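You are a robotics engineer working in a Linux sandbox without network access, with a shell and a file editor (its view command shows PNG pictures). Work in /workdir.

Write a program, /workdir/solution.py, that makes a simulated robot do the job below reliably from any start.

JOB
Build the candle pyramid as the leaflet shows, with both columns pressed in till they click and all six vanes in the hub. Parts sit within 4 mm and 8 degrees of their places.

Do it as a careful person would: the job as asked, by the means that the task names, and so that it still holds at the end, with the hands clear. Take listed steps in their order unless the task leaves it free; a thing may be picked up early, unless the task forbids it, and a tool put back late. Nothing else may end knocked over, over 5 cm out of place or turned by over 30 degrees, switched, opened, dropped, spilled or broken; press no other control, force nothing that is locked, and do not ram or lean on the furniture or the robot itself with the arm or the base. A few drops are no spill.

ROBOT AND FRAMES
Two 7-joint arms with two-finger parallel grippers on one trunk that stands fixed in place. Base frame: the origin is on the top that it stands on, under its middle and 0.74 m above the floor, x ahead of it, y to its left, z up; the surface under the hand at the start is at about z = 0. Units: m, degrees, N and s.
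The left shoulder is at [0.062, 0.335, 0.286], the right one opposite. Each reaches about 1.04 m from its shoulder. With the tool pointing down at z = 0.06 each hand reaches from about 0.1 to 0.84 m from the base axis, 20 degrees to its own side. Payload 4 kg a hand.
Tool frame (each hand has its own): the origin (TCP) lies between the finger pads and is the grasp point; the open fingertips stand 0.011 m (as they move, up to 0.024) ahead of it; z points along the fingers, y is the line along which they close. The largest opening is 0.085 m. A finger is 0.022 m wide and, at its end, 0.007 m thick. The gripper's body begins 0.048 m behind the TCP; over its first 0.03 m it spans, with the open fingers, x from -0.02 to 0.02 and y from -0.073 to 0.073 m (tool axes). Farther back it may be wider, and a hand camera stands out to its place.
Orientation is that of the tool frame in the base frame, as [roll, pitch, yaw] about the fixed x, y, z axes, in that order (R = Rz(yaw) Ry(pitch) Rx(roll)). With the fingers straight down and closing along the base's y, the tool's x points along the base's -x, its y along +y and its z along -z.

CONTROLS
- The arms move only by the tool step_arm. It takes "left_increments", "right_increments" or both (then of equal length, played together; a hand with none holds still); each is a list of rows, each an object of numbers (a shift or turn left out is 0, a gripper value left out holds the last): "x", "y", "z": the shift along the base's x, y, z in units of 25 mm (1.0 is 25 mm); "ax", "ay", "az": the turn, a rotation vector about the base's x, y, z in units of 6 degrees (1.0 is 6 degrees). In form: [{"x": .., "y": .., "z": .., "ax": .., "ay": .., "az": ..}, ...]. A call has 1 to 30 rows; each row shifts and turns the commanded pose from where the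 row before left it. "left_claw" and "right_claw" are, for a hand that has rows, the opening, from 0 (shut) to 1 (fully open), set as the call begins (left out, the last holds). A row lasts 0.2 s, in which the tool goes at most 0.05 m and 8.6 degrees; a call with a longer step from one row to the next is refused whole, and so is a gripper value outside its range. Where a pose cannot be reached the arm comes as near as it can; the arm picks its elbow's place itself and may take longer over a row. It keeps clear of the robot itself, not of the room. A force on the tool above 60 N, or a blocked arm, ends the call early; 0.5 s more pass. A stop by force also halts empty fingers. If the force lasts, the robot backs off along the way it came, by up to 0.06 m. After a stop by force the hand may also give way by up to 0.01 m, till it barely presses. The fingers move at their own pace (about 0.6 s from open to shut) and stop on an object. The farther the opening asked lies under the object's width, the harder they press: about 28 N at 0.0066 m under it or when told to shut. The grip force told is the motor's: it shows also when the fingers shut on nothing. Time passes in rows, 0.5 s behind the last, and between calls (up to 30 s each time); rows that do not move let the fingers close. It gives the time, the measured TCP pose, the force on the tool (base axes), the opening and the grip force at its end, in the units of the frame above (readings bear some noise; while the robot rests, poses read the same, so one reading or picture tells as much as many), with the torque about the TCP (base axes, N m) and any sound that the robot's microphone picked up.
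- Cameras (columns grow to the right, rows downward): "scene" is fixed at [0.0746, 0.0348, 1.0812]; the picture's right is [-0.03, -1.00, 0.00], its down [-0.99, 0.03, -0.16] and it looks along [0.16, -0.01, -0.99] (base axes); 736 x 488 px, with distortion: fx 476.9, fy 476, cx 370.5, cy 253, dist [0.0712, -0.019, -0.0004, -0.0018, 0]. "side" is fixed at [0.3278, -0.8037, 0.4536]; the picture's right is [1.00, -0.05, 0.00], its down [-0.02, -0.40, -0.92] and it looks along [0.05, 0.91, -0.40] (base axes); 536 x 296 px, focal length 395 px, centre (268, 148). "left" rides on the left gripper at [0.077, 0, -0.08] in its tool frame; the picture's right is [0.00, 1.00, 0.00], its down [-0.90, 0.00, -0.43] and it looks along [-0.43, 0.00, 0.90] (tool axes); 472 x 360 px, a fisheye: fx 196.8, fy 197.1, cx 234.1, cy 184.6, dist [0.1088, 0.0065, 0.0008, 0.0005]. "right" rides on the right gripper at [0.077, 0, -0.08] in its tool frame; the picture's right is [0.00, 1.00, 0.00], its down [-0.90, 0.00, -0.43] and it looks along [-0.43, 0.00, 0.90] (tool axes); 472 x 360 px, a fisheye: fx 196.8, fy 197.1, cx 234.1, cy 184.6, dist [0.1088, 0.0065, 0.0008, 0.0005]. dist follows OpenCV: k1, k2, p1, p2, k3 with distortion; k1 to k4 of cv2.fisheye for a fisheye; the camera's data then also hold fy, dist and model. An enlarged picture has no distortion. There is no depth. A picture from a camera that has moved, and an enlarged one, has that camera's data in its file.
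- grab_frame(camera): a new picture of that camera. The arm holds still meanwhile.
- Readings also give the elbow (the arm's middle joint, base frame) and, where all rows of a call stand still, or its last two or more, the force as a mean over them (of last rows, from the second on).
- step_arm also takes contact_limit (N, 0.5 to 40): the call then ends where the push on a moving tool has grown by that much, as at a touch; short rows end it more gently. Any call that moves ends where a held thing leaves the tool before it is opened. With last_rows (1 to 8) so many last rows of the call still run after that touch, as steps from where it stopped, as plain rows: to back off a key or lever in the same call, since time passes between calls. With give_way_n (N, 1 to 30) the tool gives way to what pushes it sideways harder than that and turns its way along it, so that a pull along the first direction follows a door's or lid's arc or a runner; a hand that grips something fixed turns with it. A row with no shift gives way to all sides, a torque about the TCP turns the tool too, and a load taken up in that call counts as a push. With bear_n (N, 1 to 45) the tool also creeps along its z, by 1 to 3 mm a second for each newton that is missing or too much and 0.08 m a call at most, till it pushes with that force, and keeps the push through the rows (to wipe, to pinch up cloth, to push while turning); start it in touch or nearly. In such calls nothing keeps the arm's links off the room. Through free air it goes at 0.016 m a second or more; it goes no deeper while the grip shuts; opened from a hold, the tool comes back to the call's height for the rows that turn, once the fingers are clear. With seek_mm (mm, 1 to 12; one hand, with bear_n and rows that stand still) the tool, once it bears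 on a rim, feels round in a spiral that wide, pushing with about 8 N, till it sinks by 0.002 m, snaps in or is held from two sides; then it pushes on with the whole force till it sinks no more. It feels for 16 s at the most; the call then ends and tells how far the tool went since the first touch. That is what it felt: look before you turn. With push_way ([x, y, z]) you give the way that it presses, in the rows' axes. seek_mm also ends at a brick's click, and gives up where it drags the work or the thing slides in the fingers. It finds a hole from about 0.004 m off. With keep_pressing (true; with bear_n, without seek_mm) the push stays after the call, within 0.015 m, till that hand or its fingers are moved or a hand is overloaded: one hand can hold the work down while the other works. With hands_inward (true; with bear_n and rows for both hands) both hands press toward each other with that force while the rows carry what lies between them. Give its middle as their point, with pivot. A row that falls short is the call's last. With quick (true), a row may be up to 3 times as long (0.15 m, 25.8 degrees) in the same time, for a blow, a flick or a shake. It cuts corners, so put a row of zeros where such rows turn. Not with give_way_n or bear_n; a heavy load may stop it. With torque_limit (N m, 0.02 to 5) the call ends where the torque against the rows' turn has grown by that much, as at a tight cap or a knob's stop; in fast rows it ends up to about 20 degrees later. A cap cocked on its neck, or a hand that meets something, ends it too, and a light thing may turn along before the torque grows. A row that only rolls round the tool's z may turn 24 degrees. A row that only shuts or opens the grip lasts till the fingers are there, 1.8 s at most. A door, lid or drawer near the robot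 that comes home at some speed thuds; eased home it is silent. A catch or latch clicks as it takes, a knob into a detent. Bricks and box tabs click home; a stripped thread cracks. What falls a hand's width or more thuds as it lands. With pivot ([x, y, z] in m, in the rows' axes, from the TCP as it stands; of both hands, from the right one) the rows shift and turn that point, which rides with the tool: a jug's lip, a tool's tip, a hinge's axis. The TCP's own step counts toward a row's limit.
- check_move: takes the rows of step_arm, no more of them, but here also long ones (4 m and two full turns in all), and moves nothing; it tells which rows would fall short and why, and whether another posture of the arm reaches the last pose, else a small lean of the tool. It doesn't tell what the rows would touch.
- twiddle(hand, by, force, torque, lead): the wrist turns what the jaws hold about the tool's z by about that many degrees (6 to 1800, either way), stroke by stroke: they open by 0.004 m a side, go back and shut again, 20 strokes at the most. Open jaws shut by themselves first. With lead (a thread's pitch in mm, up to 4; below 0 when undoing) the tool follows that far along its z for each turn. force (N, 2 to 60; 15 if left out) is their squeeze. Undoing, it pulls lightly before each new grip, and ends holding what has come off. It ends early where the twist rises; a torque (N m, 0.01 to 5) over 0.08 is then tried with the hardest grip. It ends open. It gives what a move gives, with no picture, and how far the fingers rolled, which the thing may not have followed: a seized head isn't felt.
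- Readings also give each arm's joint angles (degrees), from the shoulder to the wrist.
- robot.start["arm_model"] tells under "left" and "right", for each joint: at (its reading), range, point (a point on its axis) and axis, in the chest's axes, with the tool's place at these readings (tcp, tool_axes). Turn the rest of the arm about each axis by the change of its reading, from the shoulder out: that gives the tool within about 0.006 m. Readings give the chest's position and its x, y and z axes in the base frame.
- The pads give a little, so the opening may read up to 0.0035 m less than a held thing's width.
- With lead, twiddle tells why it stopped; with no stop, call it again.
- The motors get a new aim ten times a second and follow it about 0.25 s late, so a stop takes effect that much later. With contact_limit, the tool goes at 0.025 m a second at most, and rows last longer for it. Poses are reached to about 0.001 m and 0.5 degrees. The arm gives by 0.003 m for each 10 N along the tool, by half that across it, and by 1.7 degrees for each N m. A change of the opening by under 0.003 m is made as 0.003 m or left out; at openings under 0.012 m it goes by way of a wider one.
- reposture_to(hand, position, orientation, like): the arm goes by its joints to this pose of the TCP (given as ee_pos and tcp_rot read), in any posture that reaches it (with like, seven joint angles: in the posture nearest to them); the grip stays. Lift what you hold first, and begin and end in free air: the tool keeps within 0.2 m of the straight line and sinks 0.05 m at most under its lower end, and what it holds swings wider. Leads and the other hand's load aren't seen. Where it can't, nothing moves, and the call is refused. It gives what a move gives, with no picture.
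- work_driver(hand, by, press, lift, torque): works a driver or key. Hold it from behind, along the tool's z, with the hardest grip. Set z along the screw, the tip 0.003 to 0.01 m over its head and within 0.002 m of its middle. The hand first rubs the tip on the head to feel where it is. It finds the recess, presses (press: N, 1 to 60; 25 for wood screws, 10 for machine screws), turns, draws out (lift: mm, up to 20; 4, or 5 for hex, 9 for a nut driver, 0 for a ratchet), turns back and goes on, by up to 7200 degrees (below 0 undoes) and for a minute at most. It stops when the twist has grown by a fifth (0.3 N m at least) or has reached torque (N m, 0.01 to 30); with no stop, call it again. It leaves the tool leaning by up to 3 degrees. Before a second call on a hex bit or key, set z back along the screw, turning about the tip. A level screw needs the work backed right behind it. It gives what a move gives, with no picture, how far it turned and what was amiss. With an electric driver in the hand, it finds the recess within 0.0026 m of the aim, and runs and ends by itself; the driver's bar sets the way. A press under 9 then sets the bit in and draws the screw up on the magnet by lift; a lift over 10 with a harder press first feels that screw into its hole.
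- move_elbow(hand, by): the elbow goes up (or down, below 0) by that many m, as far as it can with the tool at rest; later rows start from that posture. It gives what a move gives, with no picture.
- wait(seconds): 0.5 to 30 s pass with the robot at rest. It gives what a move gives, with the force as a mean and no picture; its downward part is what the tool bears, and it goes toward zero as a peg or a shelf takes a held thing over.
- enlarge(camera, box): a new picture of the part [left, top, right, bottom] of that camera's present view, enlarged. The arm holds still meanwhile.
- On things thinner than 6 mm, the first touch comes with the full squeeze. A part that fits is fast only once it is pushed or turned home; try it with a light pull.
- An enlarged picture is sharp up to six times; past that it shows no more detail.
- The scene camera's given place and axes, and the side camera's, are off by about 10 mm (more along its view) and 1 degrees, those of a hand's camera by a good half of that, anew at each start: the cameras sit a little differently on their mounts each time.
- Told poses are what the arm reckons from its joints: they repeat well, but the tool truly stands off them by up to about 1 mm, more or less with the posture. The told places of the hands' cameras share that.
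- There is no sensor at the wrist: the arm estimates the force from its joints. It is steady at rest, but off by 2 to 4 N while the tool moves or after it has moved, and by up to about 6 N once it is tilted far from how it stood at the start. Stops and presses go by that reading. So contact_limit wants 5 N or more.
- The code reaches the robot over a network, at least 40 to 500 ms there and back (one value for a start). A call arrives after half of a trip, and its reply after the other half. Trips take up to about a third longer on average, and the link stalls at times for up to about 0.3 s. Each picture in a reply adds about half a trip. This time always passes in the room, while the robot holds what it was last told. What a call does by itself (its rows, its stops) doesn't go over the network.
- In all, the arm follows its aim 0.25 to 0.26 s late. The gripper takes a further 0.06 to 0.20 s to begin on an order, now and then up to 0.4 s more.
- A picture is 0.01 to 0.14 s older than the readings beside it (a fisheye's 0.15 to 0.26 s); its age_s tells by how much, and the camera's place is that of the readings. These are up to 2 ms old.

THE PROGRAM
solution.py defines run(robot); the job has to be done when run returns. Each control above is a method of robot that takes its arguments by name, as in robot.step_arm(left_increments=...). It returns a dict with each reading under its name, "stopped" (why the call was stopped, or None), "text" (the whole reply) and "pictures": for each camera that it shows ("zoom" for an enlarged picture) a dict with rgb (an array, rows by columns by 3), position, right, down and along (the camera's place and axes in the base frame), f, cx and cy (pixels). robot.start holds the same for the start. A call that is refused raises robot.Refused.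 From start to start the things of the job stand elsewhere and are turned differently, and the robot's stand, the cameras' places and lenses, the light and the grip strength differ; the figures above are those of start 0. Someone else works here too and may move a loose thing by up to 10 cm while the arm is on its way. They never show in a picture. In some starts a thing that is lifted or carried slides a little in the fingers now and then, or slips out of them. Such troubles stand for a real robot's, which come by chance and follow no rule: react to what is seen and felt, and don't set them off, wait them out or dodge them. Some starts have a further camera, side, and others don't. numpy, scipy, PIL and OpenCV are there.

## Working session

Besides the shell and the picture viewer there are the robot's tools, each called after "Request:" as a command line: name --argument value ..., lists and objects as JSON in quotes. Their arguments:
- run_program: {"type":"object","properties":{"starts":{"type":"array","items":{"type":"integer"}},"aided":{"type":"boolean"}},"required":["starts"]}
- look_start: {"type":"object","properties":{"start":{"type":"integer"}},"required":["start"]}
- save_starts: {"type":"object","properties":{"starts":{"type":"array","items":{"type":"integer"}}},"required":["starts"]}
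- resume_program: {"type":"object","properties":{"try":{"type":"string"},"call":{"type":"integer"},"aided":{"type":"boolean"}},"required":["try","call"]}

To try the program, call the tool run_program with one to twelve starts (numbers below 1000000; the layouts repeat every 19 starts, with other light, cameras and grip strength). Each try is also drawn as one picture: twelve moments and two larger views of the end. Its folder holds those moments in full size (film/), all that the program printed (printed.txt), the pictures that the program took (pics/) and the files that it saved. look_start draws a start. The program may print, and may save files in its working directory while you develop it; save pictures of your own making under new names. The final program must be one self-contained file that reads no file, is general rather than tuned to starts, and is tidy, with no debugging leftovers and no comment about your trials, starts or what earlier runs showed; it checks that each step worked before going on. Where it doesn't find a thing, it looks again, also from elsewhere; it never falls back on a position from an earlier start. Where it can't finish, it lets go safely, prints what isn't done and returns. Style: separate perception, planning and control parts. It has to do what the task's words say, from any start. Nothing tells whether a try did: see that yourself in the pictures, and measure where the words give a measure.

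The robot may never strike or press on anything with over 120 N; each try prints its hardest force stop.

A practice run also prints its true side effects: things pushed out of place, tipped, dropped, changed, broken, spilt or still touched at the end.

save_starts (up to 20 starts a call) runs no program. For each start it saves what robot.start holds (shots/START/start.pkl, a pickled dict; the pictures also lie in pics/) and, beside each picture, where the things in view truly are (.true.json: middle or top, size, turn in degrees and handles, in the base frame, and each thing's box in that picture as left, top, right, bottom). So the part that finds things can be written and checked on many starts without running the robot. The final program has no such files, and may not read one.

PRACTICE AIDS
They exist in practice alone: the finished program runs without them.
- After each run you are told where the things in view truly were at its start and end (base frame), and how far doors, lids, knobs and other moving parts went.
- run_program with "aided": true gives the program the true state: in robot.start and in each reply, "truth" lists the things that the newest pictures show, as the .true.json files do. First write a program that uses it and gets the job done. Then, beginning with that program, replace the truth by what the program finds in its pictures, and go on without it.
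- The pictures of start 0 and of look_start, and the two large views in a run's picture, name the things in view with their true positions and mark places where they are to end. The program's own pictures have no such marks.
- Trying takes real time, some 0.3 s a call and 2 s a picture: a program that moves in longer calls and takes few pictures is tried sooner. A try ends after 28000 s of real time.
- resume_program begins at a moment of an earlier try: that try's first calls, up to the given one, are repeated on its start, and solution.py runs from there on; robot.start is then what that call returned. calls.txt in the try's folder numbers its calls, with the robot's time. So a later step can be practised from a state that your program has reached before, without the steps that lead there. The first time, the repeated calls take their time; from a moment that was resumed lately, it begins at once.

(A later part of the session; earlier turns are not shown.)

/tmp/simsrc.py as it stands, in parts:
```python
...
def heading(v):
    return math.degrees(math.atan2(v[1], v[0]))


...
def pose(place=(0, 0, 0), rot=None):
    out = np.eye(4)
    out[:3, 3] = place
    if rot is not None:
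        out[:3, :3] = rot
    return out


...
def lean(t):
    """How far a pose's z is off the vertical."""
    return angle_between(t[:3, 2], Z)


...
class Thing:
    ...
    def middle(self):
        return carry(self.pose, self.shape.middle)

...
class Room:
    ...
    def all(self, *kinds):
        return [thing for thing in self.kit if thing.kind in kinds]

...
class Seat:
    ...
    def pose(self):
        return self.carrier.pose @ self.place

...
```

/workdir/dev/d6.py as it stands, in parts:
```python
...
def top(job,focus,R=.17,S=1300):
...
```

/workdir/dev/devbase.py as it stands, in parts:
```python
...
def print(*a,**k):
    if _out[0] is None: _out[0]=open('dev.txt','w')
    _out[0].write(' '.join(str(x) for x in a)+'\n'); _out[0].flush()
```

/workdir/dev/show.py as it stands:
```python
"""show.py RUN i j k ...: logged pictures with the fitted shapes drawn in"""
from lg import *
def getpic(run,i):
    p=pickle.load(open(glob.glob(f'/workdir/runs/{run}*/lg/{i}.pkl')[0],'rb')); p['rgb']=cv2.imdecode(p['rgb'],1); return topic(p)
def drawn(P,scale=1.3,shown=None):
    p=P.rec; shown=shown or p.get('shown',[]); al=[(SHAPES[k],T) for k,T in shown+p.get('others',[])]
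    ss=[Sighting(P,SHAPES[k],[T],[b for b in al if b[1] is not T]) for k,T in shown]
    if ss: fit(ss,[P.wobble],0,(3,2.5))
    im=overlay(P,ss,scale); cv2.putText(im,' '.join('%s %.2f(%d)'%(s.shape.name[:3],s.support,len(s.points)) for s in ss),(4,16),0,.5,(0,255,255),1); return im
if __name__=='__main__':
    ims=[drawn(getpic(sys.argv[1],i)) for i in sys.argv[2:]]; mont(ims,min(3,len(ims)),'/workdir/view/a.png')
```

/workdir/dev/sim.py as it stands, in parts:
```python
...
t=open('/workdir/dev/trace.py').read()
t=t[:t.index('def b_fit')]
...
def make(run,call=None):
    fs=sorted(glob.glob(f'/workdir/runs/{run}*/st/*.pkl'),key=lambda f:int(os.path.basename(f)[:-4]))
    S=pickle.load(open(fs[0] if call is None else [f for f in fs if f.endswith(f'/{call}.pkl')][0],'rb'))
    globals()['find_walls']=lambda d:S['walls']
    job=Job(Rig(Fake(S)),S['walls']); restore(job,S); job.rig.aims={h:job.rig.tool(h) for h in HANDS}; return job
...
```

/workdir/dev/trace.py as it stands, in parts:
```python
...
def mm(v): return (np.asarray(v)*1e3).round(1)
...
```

```bash
cd /workdir && python3 dev/sm.py 027 | cut -c1-230
```

```text
027_start38: S46() colR colR turR treL*2 !turL toaL !turL treR canR canR canR canR I430 barL knoL knoL hubL vanL vanR !vanR vanL 
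   [c660 the vane isn't where it was.] S673(vane) S705() vanR vanL vanL*2 >vanL S845() vanL I888 
   The pyramid is built. 
   END real 2212 cpu 192 calls 890
027_start40: S47() colR colR turR treR !turR toaR !turR treR canR canR canR canR I421 barL knoL knoR hubR vanR vanR vanL 
   [c651 the left hand found no way to the vane.] vanL 
   [c653 the left hand found no way to the vane.] vanR 
   [c655 the right hand found no way to the vane.] vanR 
   [c657 the right hand found no way to the vane.] vanL 
   [c659 the vane isn't where it was.] S672() vanR vanL vanL vanL I816 
   The pyramid is built. 
   END real 2096 cpu 166 calls 818
027_start41: S46() colR colR turR toaL !turL treR !turR treR canR canR canR canR I413 barL knoR knoL hubR vanL vanL vanL vanL vanL >vanR 
   [c728 the vane can't be brought to its place as it is held.] S757() >vanL 
   [c757 the vane can't be brought to its place as it is held.] S797() vanL {813 step_arm t=1776 stopped in row 5 (left hand): the force on the tool changed by as much as was asked; the c} 
   [c797 the vane has turned in the fingers.] I828 S834() vanL {846 step_arm t=1866 stopped in row 1 (left hand): the held thing left the tool; the commanded pose is now the } 
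   [c834 the fingers missed the vane.] S858() vanL I903 
   The pyramid is built. 
   END real 2273 cpu 206 calls 905
027_start42: S43() colR colR turR toaR !turR treR !turR treL {229 step_arm t=469 stopped in row 11 (left hand): the held thing left the tool; the commanded pose is now the } 
   [c219 the left hand didn't arrive: stopped in row 11 (left hand): the held thing left the tool; t] S239() !turL treR canR canR canR canR I441 barL knoR knoR hubL !hubL vanL vanR vanL vanL vanL 
   [c731 the fingers missed the vane.] S746() vanL >vanR S814() vanR I865 
   The pyramid is built. 
   END real 2095 cpu 169 calls 867
027_start43: S48() colL colL turL treL !turL toaL !turL treL canL canL canR canR I424 barL knoR knoL hubL !hubL vanR 
   [c593 the vane can't be brought to its place as it is held.] S627() vanR vanL >vanR S714() vanL vanL vanL vanL I863 
   The pyramid is built. 
   END real 2298 cpu 255 calls 865
027_start44: S51() colR colR turR !turR toaR 
   [c162 the toadstool can't be brought to its place as it is held.] S187() toaR !turR treL !turR >treR 
   [c273 the fingers missed the tree.] S289() S323() 
   [c273 no tree or toadstool could be taken.] I334 >treL 
   [c334 no tree or toadstool could be taken.] S355() S388() 
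   [c334 no tree or toadstool could be taken.] I402 >treL 
   [c402 no tree or toadstool could be taken.] S423() S455() 
   [c402 no tree or toadstool could be taken.] I469 S504() 
   [c402 no tree or toadstool could be taken.] I518 S551() 
   [c402 no tree or toadstool could be taken.] I565 S599() 
   [c402 no tree or toadstool could be taken.] I610 S644() 
   [c402 no tree or toadstool could be taken.] I655 S689() 
   [c402 no tree or toadstool could be taken.] I700 S734() 
   [c402 no tree or toadstool could be taken.] I746 S778() 
   [c402 no tree or toadstool could be taken.] I792 S827() 
   [c402 no tree or toadstool could be taken.] I841 S874() 
   [c402 no tree or toadstool could be taken.] I888 S922() 
   [c402 no tree or toadstool could be taken.] I933 S967() 
   [c402 no tree or toadstool could be taken.] I978 S1012() 
   [c402 no tree or toadstool could be taken.] I1023 S1057() 
   [c402 no tree or toadstool could be taken.] I1069 S1101() 
   [c402 no tree or toadstool could be taken.] 
   Not fitted: 1 tree or toadstool, 4 candle, 1 bar, 2 knob, 1 hub, 6 vane 
   END real 2292 cpu 550 calls 1105
```

```bash
cd /workdir/dev && grep -v "^    [a-z]" ../runs/027_start44/dev.txt | sed -n '/c162 toadstool/,/c469/p' | grep -v "meas\|press\|watch\|enter" | cut -c1-180; ls ../runs/027_start44/st | sort -n | head -22 | tr '\n' ' '; cat > /tmp/t.py <<'EOF'
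from d6 import *
ims=[]
for c in (51,273,289,355,423):
    try: job=make('027_start44',c)
    except Exception as e: print(c,e); continue
    v=min(job.room.all('tree'),key=lambda t:t.middle[1]); print(c,v.state,mm(v.middle),lean(v.pose),heading(v.pose[:3,2])); ims.append(top(job,v))
cv2.imwrite('/workdir/view/a.png',np.hstack(ims[:4]))
EOF
PYTHONPATH=.:$PYTHONPATH python3 /tmp/t.py; cat d8.py | head -20
```

```text
PLAN t305 c162 toadstool [ 434.6 -219.4    9.4] lean 83 right Seat cost 52/197 tilt 18 side -168 cpu 52
 confirm 0.63 [ 0.4  0.6 -0. ] 1.0 pic 53
 picked t330 c175 opening 20.4
 LOSE toadstool held [ 540.2 -339.     9.7]
Setback: the toadstool can't be brought to its place as it is held.
SURVEY t357 c187 lost [] ba82 ho92 ra81 tu91 hu93 ba98 co83 co83 va91 va90 va90 va88 va86 va86 ca97 ca96 ca94 ca92 tr82 tr71 to81 kn82 kn81 cpu 54

PLAN t357 c187 toadstool [ 540.2 -339.6    9.4] lean 83 right Seat cost 52/261 tilt 18 side -90 cpu 57
 confirm 0.55 [ 0.   0.5 -0. ] 0.7 pic 58
 picked t380 c196 opening 20.4
 park left True t384 c197
 inserted t415 c216 clicked False off [-0.1 -0.8 -0. ] F [-1.8  2.  -0.3]

PLAN t419 c220 turntable [309.3 -77.7  98.8] lean 2 right NoneType cost 0/11 tilt 2 side 1 cpu 63
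 confirm 0.92 [ 0.3 -0.1 -0. ] 0.3 pic 66

PLAN t449 c231 tree [ 177.1 -277.5   26.6] lean 0 left Seat cost 8/85 tilt 35 side 82 cpu 64
 park right True t454 c232
 confirm 0.90 [-0.7  0.4 -0.1] 0.8 pic 67
 picked t472 c240 opening 20.4
 inserted t507 c258 clicked False off [ 1.  -0.1 -0.5] F [-0.3 -0.1  4.1]

PLAN t511 c262 turntable [306.7 -77.   98.2] lean 1 right NoneType cost 0/13 tilt 1 side -16 cpu 69
 park left True t516 c263
 confirm 0.93 [ 0.7 -0.1 -0. ] 0.7 pic 75

PLAN t536 c273 tree [ 315.1 -494.6    9.4] lean 98 right Spot cost 100/236 tilt 15 side 94 cpu 76
 confirm 0.79 [ 0.9 -0.9 -0. ] 0.2 pic 76
 LOSE tree loose [ 316.  -495.1    9.2]
Setback: the fingers missed the tree.
SURVEY t581 c289 lost [] ba82 ho92 ra81 tu93 hu93 ba98 co83 co83 va91 va90 va90 va88 va86 va86 ca97 ca96 ca94 ca92 tr77 tr90 to55 kn82 kn81 cpu 77
SURVEY t628 c323 lost [] ba82 ho92 ra81 tu93 hu93 ba98 co83 co83 va91 va90 va90 va88 va86 va86 ca97 ca96 ca94 ca92 tr77 tr90 to55 kn82 kn81 cpu 92
Setback: no tree or toadstool could be taken.
 park left True t656 c332
INSPECT t659 c334 pics 104 .. 107 cpu 97

PLAN t659 c334 tree [ 304.7 -504.3    8.9] lean 100 left Spot cost 0/719 tilt 35 side 90 cpu 117
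 park right True t686 c335
 confirm 0.68 [-0.5 -0.4 -0. ] 1.8 pic 108
 LOSE tree loose [ 339.4 -504.7    9.4]
Setback: no tree or toadstool could be taken.
 park left True t713 c348
SURVEY t729 c355 lost [] ba82 ho92 ra81 tu93 hu93 ba98 co83 co83 va91 va90 va90 va88 va86 va86 ca97 ca96 ca94 ca92 tr71 tr90 to55 kn82 kn81 cpu 119
SURVEY t772 c388 lost [] ba82 ho92 ra81 tu93 hu93 ba98 co83 co83 va91 va90 va90 va88 va86 va86 ca97 ca96 ca94 ca92 tr71 tr90 to55 kn82 kn81 cpu 134
Setback: no tree or toadstool could be taken.
 park right True t783 c389
 park left True t808 c400
INSPECT t810 c402 pics 136 .. 139 cpu 139

PLAN t810 c402 tree [ 324.  -502.7    8.7] lean 102 left Spot cost 0/664 tilt 35 side -90 cpu 164
 park right True t843 c403
 confirm 0.92 [-1.5  1.  -0.1] 1.0 pic 140
 LOSE tree loose [ 282.7 -501.1    7.7]
Setback: no tree or toadstool could be taken.
 park left True t871 c416
SURVEY t887 c423 lost [] ba82 ho92 ra81 tu93 hu93 ba98 co83 co83 va91 va90 va90 va88 va86 va86 ca97 ca96 ca94 ca92 tr78 tr90 to55 kn82 kn81 cpu 165
SURVEY t934 c455 lost [] ba82 ho92 ra81 tu93 hu93 ba98 co83 co83 va91 va90 va90 va88 va86 va86 ca97 ca96 ca94 ca92 tr78 tr90 to55 kn82 kn81 cpu 181
Setback: no tree or toadstool could be taken.
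 park right True t946 c456
 park left True t975 c467
INSPECT t978 c469 pics 168 .. 171 cpu 186
51.pkl 88.pkl 118.pkl 150.pkl 181.pkl 187.pkl 220.pkl 262.pkl 282.pkl 289.pkl 323.pkl 334.pkl 345.pkl 355.pkl 388.pkl 402.pkl 413.pkl 423.pkl 455.pkl 469.pkl 504.pkl 518.pkl 51 loose [ 315.1 -494.6    9.4] 97.50031207408705 -63.951938198749154
273 list index out of range
289 loose [ 304.4 -504.3    8.9] 100.48350898785053 18.416144083021855
355 loose [ 324.3 -502.7    8.8] 100.78637278018063 29.358402513285757
423 loose [ 305.1 -480.5    8.7] 101.51235757478106 2.2493119835901334
"""d8.py RUN x y z [first]: crops of logged pictures that show a point"""
from show import *
run=sys.argv[1]; pt=np.array([float(v) for v in sys.argv[2:5]]); first=int(sys.argv[5]) if len(sys.argv)>5 else 0; R=float(sys.argv[6]) if len(sys.argv)>6 else .09
ims=[]
for i in range(first,first+200):
    try: P=getpic(run,i)
    except IndexError: break
    c=carry(through(P.chain),pt)
    if c[2]<=0: continue
    u=P.project(pt); r=int(R*P.focal/c[2]); im=P.rec['rgb']
    if 30<u[0]<im.shape[1]-30 and 30<u[1]<im.shape[0]-30:
        im=cv2.resize(cv2.getRectSubPix(im[...,::-1].copy(),(2*r,2*r),(float(u[0]),float(u[1]))),(360,360)); cv2.putText(im,str(i),(4,16),0,.5,(0,255,255),1); ims.append(im)
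    if len(ims)==4: break
cv2.imwrite('/workdir/view/a.png',np.hstack(ims))
```

View /workdir/view/a.png

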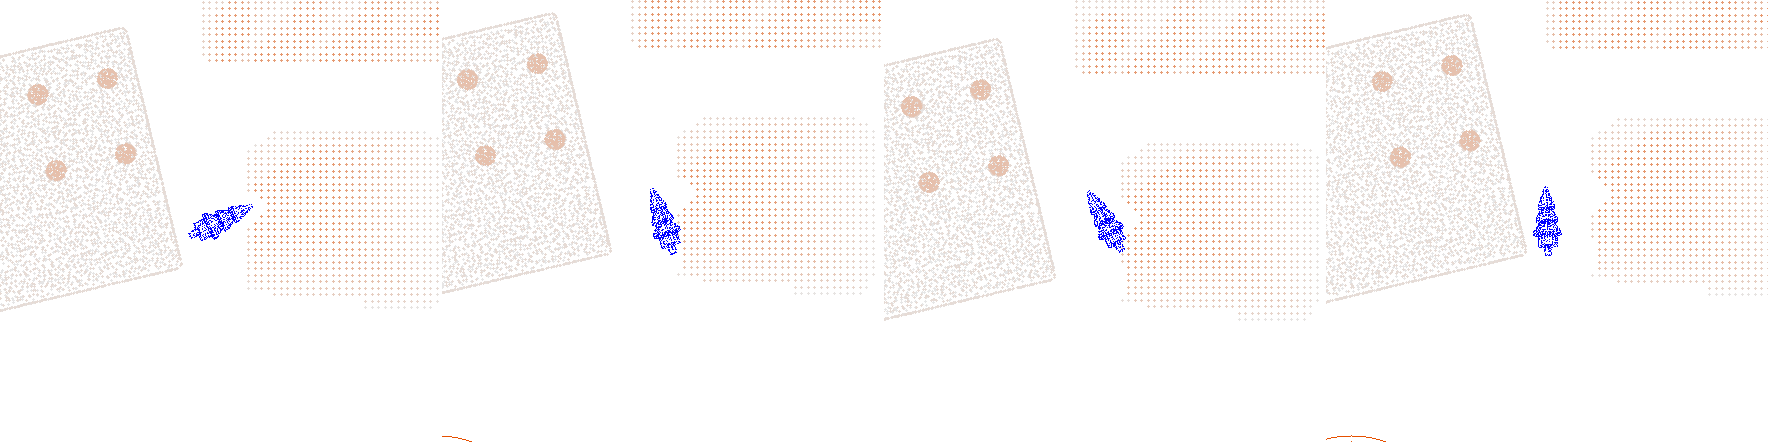

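```bash
cd /workdir; ls; wc -l src/*.py; ls dev; ls runs | tail -20
```

```text
dev
pics
runs
shots
solution.py
src
start0
view
   149 src/a_geometry.py
   154 src/b_shapes_core.py
   146 src/c_kit.py
   252 src/d_fit.py
   149 src/e_room.py
   395 src/f_find.py
   307 src/g_motion.py
   497 src/h_grasp.py
   167 src/i_control.py
   100 src/j_mover.py
   202 src/k_scout.py
   299 src/l_fitter.py
   197 src/m_job.py
  3014 total
base.py
build.py
c1.py
c2.py
cf.py
col.py
d1.py
d10.py
d11.py
d12.py
d13.py
d14.py
d15.py
d16.py
d17.py
d18.py
d19.py
d2.py
d3.py
d4.py
d5.py
d6.py
d7.py
d8.py
d9.py
dbg.py
devbase.py
drop.py
dropall.sh
e1.py
e2.py
e3.py
e4.py
e5.py
e6.py
e7.py
e8.py
e9.py
e_1.py
ed.py
el.py
el2.py
exp.py
f1.py
f2.py
fake.py
ins.py
ins2.py
ins3.py
k0.py
k1.py
kin.py
kn.py
lg.py
load.py
mont.py
mv.py
p1.py
p2.py
p3.py
p4.py
p5.py
p6.py
r1.py
rp.py
s1.py
sh1.py
sh2.py
sh3.py
show.py
sim.py
simall.sh
sm.py
sv.py
sv2.py
t1.py
tools.py
trace.py
v1.py
v2.py
v3.py
v4.py
v5.py
v6.py
v7.py
vs.py
w1.py
wl.py
x1.py
x2.py
x3.py
sim_017_start19
sim_017_start20
sim_017_start21
sim_017_start22
sim_017_start23
sim_017_start24
sim_017_start25
sim_017_start26
sim_018_start27
sim_018_start28
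sim_018_start29
sim_018_start30
sim_018_start31
sim_018_start32
sim_018_start33
sim_018_start35
sim_018_start36
sim_018_start37
sim_023_start53
sim_023_start55
```

```bash
cd /workdir; cat src/h_grasp.py
```

```text
# ======================================================================================================================
# Planning 2: seats, grasps and views
# ======================================================================================================================

SPINS = {"vane": (0,), "bar": (0, 180)}
ANY_SPIN = range(0, 360, 15)
# Resting poses as (roll, pitch), in ranks: a part is fitted from the first rank, and turned over to it from the next.
RANKED_RESTS = {"column": [[(0, 90)]], "turntable": [[(0, 0), (0, 103)]], "tree": [[(0, 99)]],
                "toadstool": [[(0, 81)], [(0, 180)]], "candle": [[(0, 0), (0, 90)]], "bar": [[(0, 0)], [(90, 0)]],
                "knob": [[(0, 0)], [(0, 92)], [(0, 140)]], "hub": [[(0, 0), (0, 90)], [(0, 180)]],
                "vane": [[(-34, 9)], [(-86, -9)], [(164, 0)], [(134, 0)]]}
# Further poses, as (roll, pitch, height), from which a part settles into a resting pose when it is let go.
SETTLING = {("tree", (0, 99)): [(0, 70)], ("toadstool", (0, 81)): [(0, 105)], ("bar", (0, 0)): [(48, 0), (-48, 0)],
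            ("knob", (0, 0)): [(0, 14), (0, 26)], ("hub", (0, 0)): [(0, 20), (0, 40)],
            ("vane", (-34, 9)): [(-50, 3), (0, 9), (15, 0, 0.008)], ("vane", (-86, -9)): [(-103, -9), (-118, -9)],
            ("vane", (164, 0)): [(180, 0)], ("vane", (134, 0)): [(110, 0)]}


@dataclass(eq=False)
class Seat:
    """Where a part of one of some kinds belongs on its carrier, and how deep it goes in, in metres."""

    kinds: tuple
    carrier: Thing
    place: np.ndarray
    depth: float
    spins: tuple = ANY_SPIN
    part: Thing = None
    firm, pushes_due = True, 0

    @property
    def pose(self):
        return self.carrier.pose @ self.place

    @property
    def leeway(self):
        """How high a part may stand over the seat before it is pressed again."""
        return 0.003 if "knob" in self.kinds else 1.3 * MM

    @property
    def guides(self):
        """The things that tell where the seat is."""
        return [self.carrier]

    @property
    def stages(self):
        """The seats that a part passes on its way in, this one last."""
        return [self]

    def mouths(self):
        """The points where the part and the carrier first meet."""
        return carry(self.pose, MOUTHS[self.kinds[0]] * MM)

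    def goals(self):
        return [self.pose @ spin(angle) for angle in self.spins]

    def nearest(self, where):
        """The seated pose that a part comes to from some pose with the least turning."""
        if self.kinds[0] in SPINS:
            return max(self.goals(), key=lambda goal: goal[:3, 0] @ where[:3, 0])
        return pose(self.pose[:3, 3], turn_onto(where[:3, 2], self.pose[:3, 2]) @ where[:3, :3])

    def height_of(self, where, lenience=1.0):
        """How high a part stands over its seated pose; None if it isn't in the seat at all."""
        off = difference(self.nearest(where), where)
        in_line = norm(off[:2]) < lenience * 3 * MM and math.degrees(norm(off[3:])) < lenience * 7
        return off[2] if in_line and -3 * MM < off[2] < self.depth - 1.5 * MM else None

    def book(self, part):
        part.state, part.seat, self.part = FITTED, self, part


@dataclass(eq=False)
class BarSeat(Seat):
    """The cross bar goes over the shaft first, and then over the pins of both columns."""

    columns: list = None
    turntable: Thing = None
    on_shaft: bool = False

    @property
    def pose(self):
        a, b = (carry(column.pose, COLUMN_HEAD * MM * Z) for column in self.columns)
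        middle = carry(self.turntable.pose, SHAFT_TOP * MM * Z) - self.depth * Z if self.on_shaft else (a + b) / 2
        return pose(middle, turn(Z, heading(a - b)))

    @property
    def firm(self):
        return not self.on_shaft

    @property
    def guides(self):
        return [*self.columns, self.turntable][:2 + self.on_shaft]

    @property
    def stages(self):
        return [replace(self, depth=0.012, on_shaft=True), self]

    def mouths(self):
        return carry(self.pose, self.depth * Z + np.outer([0] if self.on_shaft else [-1, 1], COLUMN_REACH * MM * X))


class Spot(Seat):
    """A place on the mat where a part can be put down in one of its resting poses."""

    def __init__(self, kind, place):
        super().__init__((kind,), None, place, 0.0, SPINS.get(kind, ANY_SPIN))

    @property
    def pose(self):
        return self.place

    @property
    def guides(self):
        return []

    def mouths(self):
        return carry(self.pose, SHAPES[self.kinds[0]].middle[None])


MOUTHS = {kind: np.array([[0, 0, height]]) for kind, height in (
    ("column", 0), ("turntable", BEARING_DEPTH), ("tree", FIGURE_PEG), ("candle", CUP_DEPTH), ("knob", KNOB_DEPTH),
    ("hub", HUB_DEPTH), ("vane", 0))}


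def leaflet_steps(room):
    """The seats of the pyramid, step by step as the leaflet numbers them."""
    (base,), (turntable,), (hub,), columns = (room.all(kind) for kind in ("base", "turntable", "hub", "column"))

    def seats(kinds, carriers, places, depth, **more):
        return [Seat(kinds, carrier, pose(np.array(place[:3]) * MM, turn(Z, sum(place[3:]))), depth * MM, **more)
                for carrier in carriers for place in places]

    return [seats(("column",), [base], [(side * COLUMN_REACH, 0, BASE_TOP) for side in (1, -1)], COLUMN_PEG),
            seats(("turntable",), [base], [(0, 0, BEARING_TOP - BEARING_DEPTH)], BEARING_DEPTH, spins=range(30, 360, 60)),
            seats(("tree", "toadstool"), [turntable], ring(DISC_REACH, 3, z=DISC_TOP - FIGURE_PEG), FIGURE_PEG),
            seats(("candle",), [base], [(*at, CUP_TOP - CUP_DEPTH) for at in CUPS], CUP_DEPTH),
            [BarSeat(("bar",), base, None, (COLUMN_TOP - COLUMN_HEAD) * MM, SPINS["bar"], None, columns, turntable)],
            seats(("knob",), columns, [(0, 0, COLUMN_TOP - KNOB_DEPTH)], KNOB_DEPTH),
            seats(("hub",), [turntable], [(0, 0, SHAFT_TOP - HUB_DEPTH)], HUB_DEPTH),
            seats(("vane",), [hub], [(*at, 60 * k) for k, at in enumerate(ring(HUB_REACH, 6, z=HUB_TOP))], VANE_PEG,
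                  spins=SPINS["vane"])]


@dataclass(eq=False)
class Grasp:
    """The tool's pose in a part's frame, with the part's width there."""

    tool: np.ndarray
    width: float
    cost: float

    @property
    def release(self):
        return max(self.width + 0.007, 0.015)


def grasps(point, width, bites, tilts, side=0.0, roll=0.0, corner=0.0, cost=0.0):
    """Grasps whose fingertips pass a point by some bites, at some tilts; the first of each is liked best.

    Lengths are in mm. Well tilted fingers take the point that far toward their lower corner.
    """
    return [Grasp(pose(np.array(point) * MM, turn(X, roll) @ hand_turn(side, tilt))
                  @ pose([-corner * MM * np.sign(tilt) * (abs(tilt) > 20), 0, bite * MM - fingertip(width * MM)]),
                  width * MM, cost + 0.8 * abs(tilt - tilts[0]) + 6 * (bites[0] - bite) ** 0.7)
            for bite in bites for tilt in tilts]


def vane_grasps(bites, tilts, roll=0.0):
    """Grasps on a vane's stem, with the camera on the peg's side or, less liked, on the blade's.

    Fingers that lean over the blade shy away toward the peg, so that they don't close on the blade.
    """
    along, width, shy = (19, 9.4, 0) if roll % 180 else (11.5, 7.9, 16)
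    return [replace(grasp, tool=shifted(grasp.tool, shy * MM * min(0.0, grasp.tool[0, 2] + 0.17) * X))
            for side, cost in ((180, 0), (0, 30))
            for grasp in grasps((along, 0, 4.7), width, bites, tilts, side, roll, cost=cost)]


def askew(choice):
    """Some grasps and, less liked, the same with the hand turned a little about its fingers or shifted across them."""
    return [replace(grasp, tool=grasp.tool @ change, cost=grasp.cost + cost) for grasp in choice
            for change, cost in ((np.eye(4), 0), (spin(25), 50), (spin(-25), 50), (pose(0.005 * X), 45), (pose(-0.005 * X), 45))]


def grasps_along(stations, bites, tilts):
    """Grasps on the axis of a round part at some (height, width, cost)."""
    return [grasp for height, width, cost in stations for grasp in grasps((0, 0, height), width, bites, tilts, cost=cost)]


def grasps_by_ends(length, bites):
    return [grasp for roll in (90, -90) for grasp in grasps((0, 0, length / 2), length, bites, (0,), roll=roll, cost=60)]


PIN_GRASP, = grasps((0, 0, COLUMN_HEAD), 6, (-1.5,), (0,))
SHAFT_GRASP, = grasps((0, 0, 165), 6, (5,), (0,))
GRASPS = {
    "column": [PIN_GRASP] + grasps((0, 0, 113), 18, (3, 0), (45, 20, -20, 0), cost=150),
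    "turntable": [SHAFT_GRASP] + grasps((0, 0, 165), 6, (5,), (20, -20), cost=16)
    + grasps((0, 0, 96), 14, (4, 0), (45, 60), cost=60),
    "tree": grasps((0, 0, 17), 21.2, (5, 3), (25, 35, 45), corner=3)
    + grasps((0, 0, 17), 21.2, (3, 1.5), (45, 55, 65), cost=25),
    "toadstool": grasps((0, 0, 27.5), 21.2, (7, 3, 1.5), (25, 35, 45, 55, 65)),
    "candle": grasps((0, 0, 40), 14, (6, 0), (0, 15, -15, 30, 45)),
    "bar": grasps((0, 0, 5), 24, (3.2,), (0,)) + grasps((0, 0, 5), 24, (1.5,), (12, -12), cost=30),
    "knob": grasps((0, 0, 7.6), 18.8, (5, 3.5), (0, 12, -12, 30, -30, 45, -45), corner=4.5),
    "hub": grasps((0, 0, 11), 55.6, (6, 2), (0, 15, -15, 30, -30, 45)),
    "vane": vane_grasps((3, 2, 1), (0, 10, -10))}
THUMBS = {kind: grasps((0, 0, height), 0, (0,), (0,))[0] for kind, height in (
    ("column", COLUMN_TOP), ("turntable", SHAFT_TOP), ("candle", 60.3), ("knob", 17), ("hub", HUB_TOP), ("vane", 9.4))}
LOOKOUTS = {"bar": (0, 35, 0), "hub": (-30, 0, 0)}
SHOVES = np.arange(0.01, 0.046, 0.005)
ACROSS = (90, 70, 110, 50, 130)
SHIFTING_GRASPS = {
    "column": askew(grasps_along(((64, 12.8, 0), (96, 18, 10), (31, 18, 10), (119, 18, 30), (8, 18, 30), (139, 6, 80)), (4,), ACROSS)),
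    "turntable": askew(grasps_along(((100, 14, 20), (62, 6, 20), (140, 6, 60)), (4,), (*ACROSS, 30))),
    "tree": askew(grasps_along([(17, 21.2, 0)], (5, 2), (*ACROSS, 0, 15, 150))
                  + grasps_along(((34, 17, 30), (4, 14.8, 40), (44, 12.8, 50), (-5, 6, 80)), (3.5, 1.5), (100, 80, 120))),
    "toadstool": askew(grasps_along([(27.5, 21.2, 0)], (5, 2), (*ACROSS, 0, 15, 150, 180))
                       + grasps_along(((12, 14.8, 30), (2, 14.8, 40)), (3.5, 1.5), (80, 100, 60)) + grasps_by_ends(35, (3,))),
    "candle": askew(grasps_along(((30, 14, 0), (48, 14, 0), (12, 14, 0)), (3,), ACROSS) + grasps_by_ends(60.3, (4,))),
    "bar": [grasp for roll, width in ((0, 24), (90, 10), (-90, 10)) for x in (0, -35, 35, -62, 62)
            for grasp in grasps((x, 0, 5), width, (3.2, 0), (0, 20, -20), roll=roll, cost=abs(x))],
    "knob": askew(grasps((0, 0, 7.6), 18.8, (3.5, 2), (90, 65, 110, 130, 155, 180, 0, 30), corner=3)),
    "hub": askew(grasps((0, 0, 11), 55.6, (6, 0), (90, 65, 112, 135, 155, 180)) + grasps_by_ends(HUB_TOP, (-12,))),
    "vane": [grasp for roll in (0, 90, -90, 180) for grasp in vane_grasps((3.5, 1.5), (0, 25, -25, 45, -45), roll)]
    + [grasp for side in (90, -90) for tilt in range(-90, 91, 15)
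       for grasp in grasps((0, 0, -4 - 0.1 * abs(tilt)), 7.8, (3,), (tilt,), side, 180, cost=20)]}


@dataclass(eq=False)
class Plan:
    """How a part is taken: by which hand, with which tool pose in the part's frame, and with which opening."""

    part: Thing
    hand: str
    grasp: Grasp
    tool: np.ndarray
    grip: np.ndarray
    opening: float
    cost: float
    seat: Seat = None


def backed(tool, distance):
    return tool @ pose(-distance * Z)


def pick_path(part, tool):
    """Tool poses from where the fingers are clear of a part to where they grasp it."""
    clear = 0.05 - carry(inverse(tool), part.corners)[:, 2].min()
    return [backed(tool, distance) for distance in (max(clear, 0.045), 0.02, 0.007, 0)]


def span(part, tool, width):
    """How wide apart the fingers have to pass a part to reach a tool pose in its frame."""
    seen = carry(inverse(tool), part.shape.skin)
    passed = seen[(np.abs(seen[:, :2]) < [0.011, width / 2 + 0.012]).all(1) & (seen[:, 2] < fingertip(width))]
    return 2 * np.abs(passed[:, 1]).max(initial=width / 2)


def twist_path(part, tool, angle):
    """The poses of a tool, given in a part's frame, that turns the part about its axis by an angle."""
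    return [part.pose @ spin(a) @ tool for a in np.linspace(0, angle, 1 + math.ceil(abs(angle) / 30))]


def shoving_poses(skin, way):
    """The poses of a shut hand just behind a part's skin, from which it can push it one way, and their costs."""
    axes, shut = np.array([way, np.cross(Z, way), Z]), gripper_shape(0.0).skin
    part = skin @ axes.T
    leanings = [(0, 0), *itertools.product(range(0, 360, 90), (20, 35))]
    for side, (toward, tilt) in itertools.product(range(0, 360, 45), leanings):
        rot = hand_turn(heading(way) + toward, tilt) @ turn(Z, side)
        hand = shut @ (axes @ rot).T
        tip = hand[hand[:, 2].argmin()] * Z + fingertip(0.0) * (axes @ rot[:, 2]) * [1, 1, 0]
        for share, cost in ((0.5, 0), (0.25, 60), (0.75, 60)):
            place = np.array([0, part[:, 1].min() + share * np.ptp(part[:, 1]), max(0.0, part[:, 2].min()) + 2.5 * MM]) - tip
            low = (hand + place)[hand[:, 2] + place[2] < part[:, 2].max() + 3 * MM]
            ahead = part[np.abs(part[:, 1] - low[:, 1].mean()) < np.ptp(low[:, 1]) / 2 + 3 * MM]
            place[0] += ahead[:, 0].min() - low[:, 0].max() - 3 * MM
            yield pose(place @ axes, rot), cost + tilt + 15 * bool(side % 90)


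def seat_path(seat, goal, grip):
    """Tool poses from well above a seat to where the held part sits in it."""
    entry = seat.stages[0].pose[2, 3] + seat.stages[0].depth - seat.pose[2, 3]
    return [shifted(goal @ inverse(grip), height * Z) for height in (entry + 0.07, entry + 0.03, entry, 0.007, 0)]


def lookout(kind, tool):
    """A tool pose shifted so that the held part doesn't hide what is under it from its own hand's camera."""
    return shifted(tool, tool[:3, :3] @ LOOKOUTS.get(kind, (0, 0, 0)) * [MM, MM, 0])


class Planner:
    """Chooses how to take parts and how to turn them at their seats.

    Spaces are given for each hand. Failures count the vain tries for each part, (part, hand) and (part, hand, grasp).
    OPENINGS are (how much wider than a part the fingers come, how far off its middle, cost).
    """

    OPENINGS = ((0.014, 0, 0), (0.008, 0, 12), (0.008, 0.0025, 40), (0.008, -0.0025, 40))

    def __init__(self, spaces, failures):
        self.spaces, self.failures, self.known = spaces, failures, {}

    def _distrust(self, part, hand, grasp):
        return 25 * self.failures[part, hand] + 30 * self.failures[part, hand, grasp]

    def closeness(self, path, opening):
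        """A cost that grows as the hand comes near things on a path, without end where it would touch."""
        cost = 0.0
        for tool, worth in zip(path[::-1], (0.5, 1, 1, 1, 1)):
            gap = self.spaces["left"].hand_gap(tool, opening)
            if gap < 0.9 * MM:
                return math.inf
            cost += worth * (0.06 / gap + 800 * max(0.0, 0.012 - gap))
        return cost

    def ranked(self, hand, options):
        """Yields some (cost, stops, result) as (cost, result), by rising cost when the arm's posture is counted too."""
        ways = cheapest_first(((cost, rest) for cost, *rest in options), lambda way: self.spaces[hand].posture(way[0])[1])
        return ((cost, result) for cost, (_, result) in ways)

    def cheapest(self, hand, options):
        return next(self.ranked(hand, options), (math.inf, None))

    def picks(self, part, grasp, twist=0.0):
        """The ways to make a grasp, as (cost, stops, (tool, grip, opening)). A lying vane rights itself in the fingers."""
        level = heading(part.pose[2, :3]) if lean(part.pose) > 20 else 0.0
        roll = wrap(math.degrees(math.atan2(*part.pose[2, 1:3]) - math.atan2(*-grasp.tool[1:3, 2])))
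        by_stem = part.kind == "vane" and abs(grasp.tool[0, 1]) < 0.5
        slants = {-np.clip(roll, -most, most) for most in (0, 7, 14, 22, 32)} if by_stem else (0,)
        options = []
        for angle, slant in itertools.product(SPINS.get(part.kind, np.array(ANY_SPIN) + level), slants):
            pads = pose(carry(grasp.tool, (fingertip(grasp.width) - 0.003) * Z))
            tool = spin(angle) @ pads @ pose(rot=turn(X, slant)) @ inverse(pads) @ grasp.tool
            world = part.pose @ tool
            tilt, slope = 180 - lean(world), math.degrees(math.asin(abs(world[2, 1])))
            if tilt < 72 and (slope < 16 or part.kind in SPINS or lean(part.pose) < 45):
                width, count = span(part, tool, grasp.width), len(options)
                for room, aside, cost in self.OPENINGS:
                    if not aside or len(options) == count:
                        moved = tool @ pose(aside * Y)
                        path = pick_path(part, part.pose @ moved)
                        cost += self.closeness(path, width + room) + 0.3 * slope + max(0, tilt - 45)
                        cost += 1.5 * abs(slant) + 4 * max(0, abs(slant) - 22)
                        if cost < math.inf:
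                            result = moved, inverse(spin(angle) @ grasp.tool), width + room
                            options.append((cost, [path[0], *twist_path(part, moved, twist)], result))
        return options

    def landings(self, seats, grip, opening):
        """The ways to bring a held part to some seats, as (cost, stops, (seat, goal))."""
        paths = [(seat_path(seat, goal, grip), (seat, goal)) for seat in seats for goal in seat.goals()
                 for _, slope, down in [goal[2, :3] @ grip[:3, :3].T] if down < -0.3 and abs(slope) < 0.72]
        options = [(self.closeness(path, opening) + abs(path[0][2, 1]) * 40, [path[0], path[-1]], result)
                   for path, result in paths]
        return [option for option in options if option[0] < math.inf]

    def _landing(self, seats, grasp, hand):
        """The cheapest landing for a grasp, as (cost, (seat, goal))."""
        key = tuple(seats), grasp
            options = self.landings(seats, inverse(grasp.tool), grasp.release)
            self.known[key] = {each: self.cheapest(each, options) for each in HANDS}
        return self.known[key][hand]

    def transfer(self, part, seats, choice=None):
        """The best plan to take a part straight to one of some seats, with some choice of grasps; None if there is none."""
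        best = None
        for grasp in sorted(choice or GRASPS[part.kind], key=lambda g: g.cost):
            settled = best and not self.failures[part, best.hand]
            if settled and grasp.cost > best.grasp.cost + min(40.0, best.cost - 80):
                break
            picks = self.picks(part, grasp)
            for hand in HANDS if picks else ():
                taking, pick = self.cheapest(hand, picks)
                landing, place = self._landing(seats, grasp, hand) if pick else (math.inf, None)
                cost = grasp.cost + taking + landing + self._distrust(part, hand, grasp)
                if cost < (best.cost if best else math.inf):
                    best = Plan(part, hand, grasp, *pick, cost, place[0])
        return best

    def touch(self, part, grasp, twist=0.0):
        """The best plan to make a grasp on a part that stays where it is, and to twist it; None if there is none."""
        picks = self.picks(part, grasp, twist)
        plans = [Plan(part, hand, grasp, *pick, cost + self._distrust(part, hand, grasp))
                 for hand in HANDS for cost, pick in [self.cheapest(hand, picks)] if pick]
        return min(plans, key=lambda plan: plan.cost, default=None)

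    def room_at(self, places):
        """How far some places on the mat are from everything; walls count as nearer than they are."""
        space = self.spaces["left"]
        return np.minimum(cKDTree(space.points[space.points[:, 2] < 0.25, :2]).query(places[:, :2])[0],
                          np.min([offset - places @ normal - 0.06 for normal, offset in space.walls], 0))

    def _tightness(self, part):
        """A cost for how hard it is to get the fingers round a part where it lies."""
        choice = sorted(GRASPS[part.kind] + SHIFTING_GRASPS[part.kind], key=lambda grasp: grasp.cost)
        costs = (grasp.cost + min(cost for cost, *_ in picks) for grasp in choice if (picks := self.picks(part, grasp)))
        return min(itertools.islice(costs, 4), default=500.0) - 1500 * min(0.1, self.room_at(part.middle[None])[0])

    def shove(self, part):
        """The best plan to push a part with shut fingers to a spot where it can be taken better; None if there is none."""
        space, skin, options = self.spaces["left"], carry(part.pose, part.shape.skin), []
        body = thinned(skin[skin[:, 2] > skin[:, 2].min() + 3 * MM], 0.003)
        for way in ring(1, 12):
            steps = list(itertools.takewhile(lambda length: space.ball_gap(body + length * way, 0.0) > 1.5 * MM, SHOVES))
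            if len(steps) > 3:
                spot = shifted(part.pose, steps[-1] * way)
                tightness = self._tightness(Thing(part.kind, spot))
                for tool, awkwardness in shoving_poses(skin, way):
                    path, end = pick_path(part, tool), shifted(tool, steps[-1] * way)
                    if space.free([tool, *line(tool, end)], 0.0, None, MM):
                        options.append((tightness + awkwardness + self.closeness(path, 0.0), [path[0], tool, end],
                                        (inverse(part.pose) @ tool, spot)))
        plans = [Plan(part, hand, Grasp(best[0], 0.0, 0.0), best[0], inverse(best[0]), 0.0,
                      cost + 25 * self.failures[part, hand], Spot(part.kind, best[1]))
                 for hand in HANDS for cost, best in [self.cheapest(hand, options)] if best]
        return min(plans, key=lambda plan: plan.cost, default=None)

    def sites(self):
        """Poses on the mat, turned every way, at the places in easy reach that are farthest from everything."""
        places = np.array(list(itertools.product(np.arange(0.16, 0.55, 0.02), np.arange(-0.5, 0.51, 0.02), [MM])))
        ease = np.minimum(self.room_at(places), 0.11) - 0.03 * np.abs(places[:, 1]) - 0.08 * np.abs(places[:, 0] - 0.36)
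        chosen = []
        for place in places[np.argsort(-ease)]:
            if len(chosen) < 4 and all(norm(place - other) > 0.13 for other in chosen):
                chosen.append(place)
        return [pose(place, turn(Z, yaw)) for place in chosen for yaw in range(0, 360, 45)]

    def spots(self, kind, rest, sites):
        """The spots from which a part comes to some rest at some sites."""
        return [Spot(kind, site @ resting(kind, *way)) for site in sites for way in [rest, *SETTLING.get((kind, rest), ())]]

    def plan(self, part, seats, moves):
        """A plan for the first of so many moves that bring a part to one of some seats; None if there is none.

        The moves before the last put it down at a clear site, each time in a rest of a better rank.
        """
        kind = part.kind
        if moves == 1:
            return self.transfer(part, seats)
        for rest in sum(RANKED_RESTS[kind][moves - 2:moves - 1], []):
            if (kind, rest) not in self.known:
                sites = self.sites[::1 if kind in SPINS or rest[1] % 180 else 8]
                plans = ((self.plan(Thing(kind, site @ resting(kind, *rest)), seats, moves - 1), site) for site in sites)
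                best = sorted(((plan.cost, site) for plan, site in plans if plan), key=lambda entry: entry[0])[:12]
                self.known[kind, rest] = self.spots(kind, rest, [site for _, site in best])
            if plan := self.transfer(part, self.known[kind, rest], GRASPS[kind] + SHIFTING_GRASPS[kind]):
                return plan
        return None


def view_pose(target, side, elevation, distance):
    """The tool pose whose camera looks at a target from a heading and an elevation, past the fingers."""
    rot = hand_turn(side, 64.5 + 16 - elevation)
    return pose(eye_at(target, side, elevation, distance) - rot @ MOUNT[:3, 3], rot)


def eye_at(target, side, elevation, distance):
    return target + turn(Z, side) @ turn(Y, -elevation) @ X * distance


def views_about(side, elevation, distance, sides=(0, 20, -20, 45, -45, 75, -75)):
    """A view and those near it, as (heading, elevation, distance, cost)."""
    return [(side + a, elevation + b, distance + c, 0.7 * abs(a) + 1.5 * abs(b) + 300 * abs(c))
            for a in sides for b in (0, -12, 12) for c in (0, -0.05, 0.05)]


def watch_cost(eye, mouths, first_eye, used, shown, blockers):
    """How poorly an eye adds to a first one and some used ones in seeing where some (shape, pose) meet at the mouths."""
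    cost = 0.0
    for mouth in mouths:
        near = [entry for entry in shown if norm(carry(entry[1], entry[0].skin[::4]) - mouth).min() < 0.02]
        for shape, where in near:
            others = [*blockers, *(entry for entry in shown if entry[1] is not where)]
            cost += 240 * (1 - shape.visible(where, eye, others, mouth, 0.024)) ** 2 / len(near)
        across = abs(math.sin(math.radians(heading(eye - mouth) - heading(first_eye - mouth))))
        cost += 30 * (1 - across) + 3 * max(0.0, 50 - angle_between(eye - mouth, first_eye - mouth))
        cost += sum(2.5 * max(0.0, 35 - angle_between(eye - mouth, other - mouth)) for other in used)
    return cost / len(mouths)


def watch_views(within_reach, mouths, *scene):
    """Views of a joint for the free hand, as (heading, elevation, distance, cost); the scene is as for watch_cost."""
    target, views = mouths.mean(0), []
    for side, elevation in itertools.product(range(0, 360, 20), (15, 27, 40, 55)):
        distances = [d for d in (0.23, 0.28, 0.34) if within_reach(view_pose(target, side, elevation, d))]
        if distances:
            cost = watch_cost(eye_at(target, side, elevation, distances[0]), mouths, *scene)
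            views += [(side, elevation, d, cost + 0.5 * abs(elevation - 27) + 250 * (d - 0.23)) for d in distances]
    return views
```

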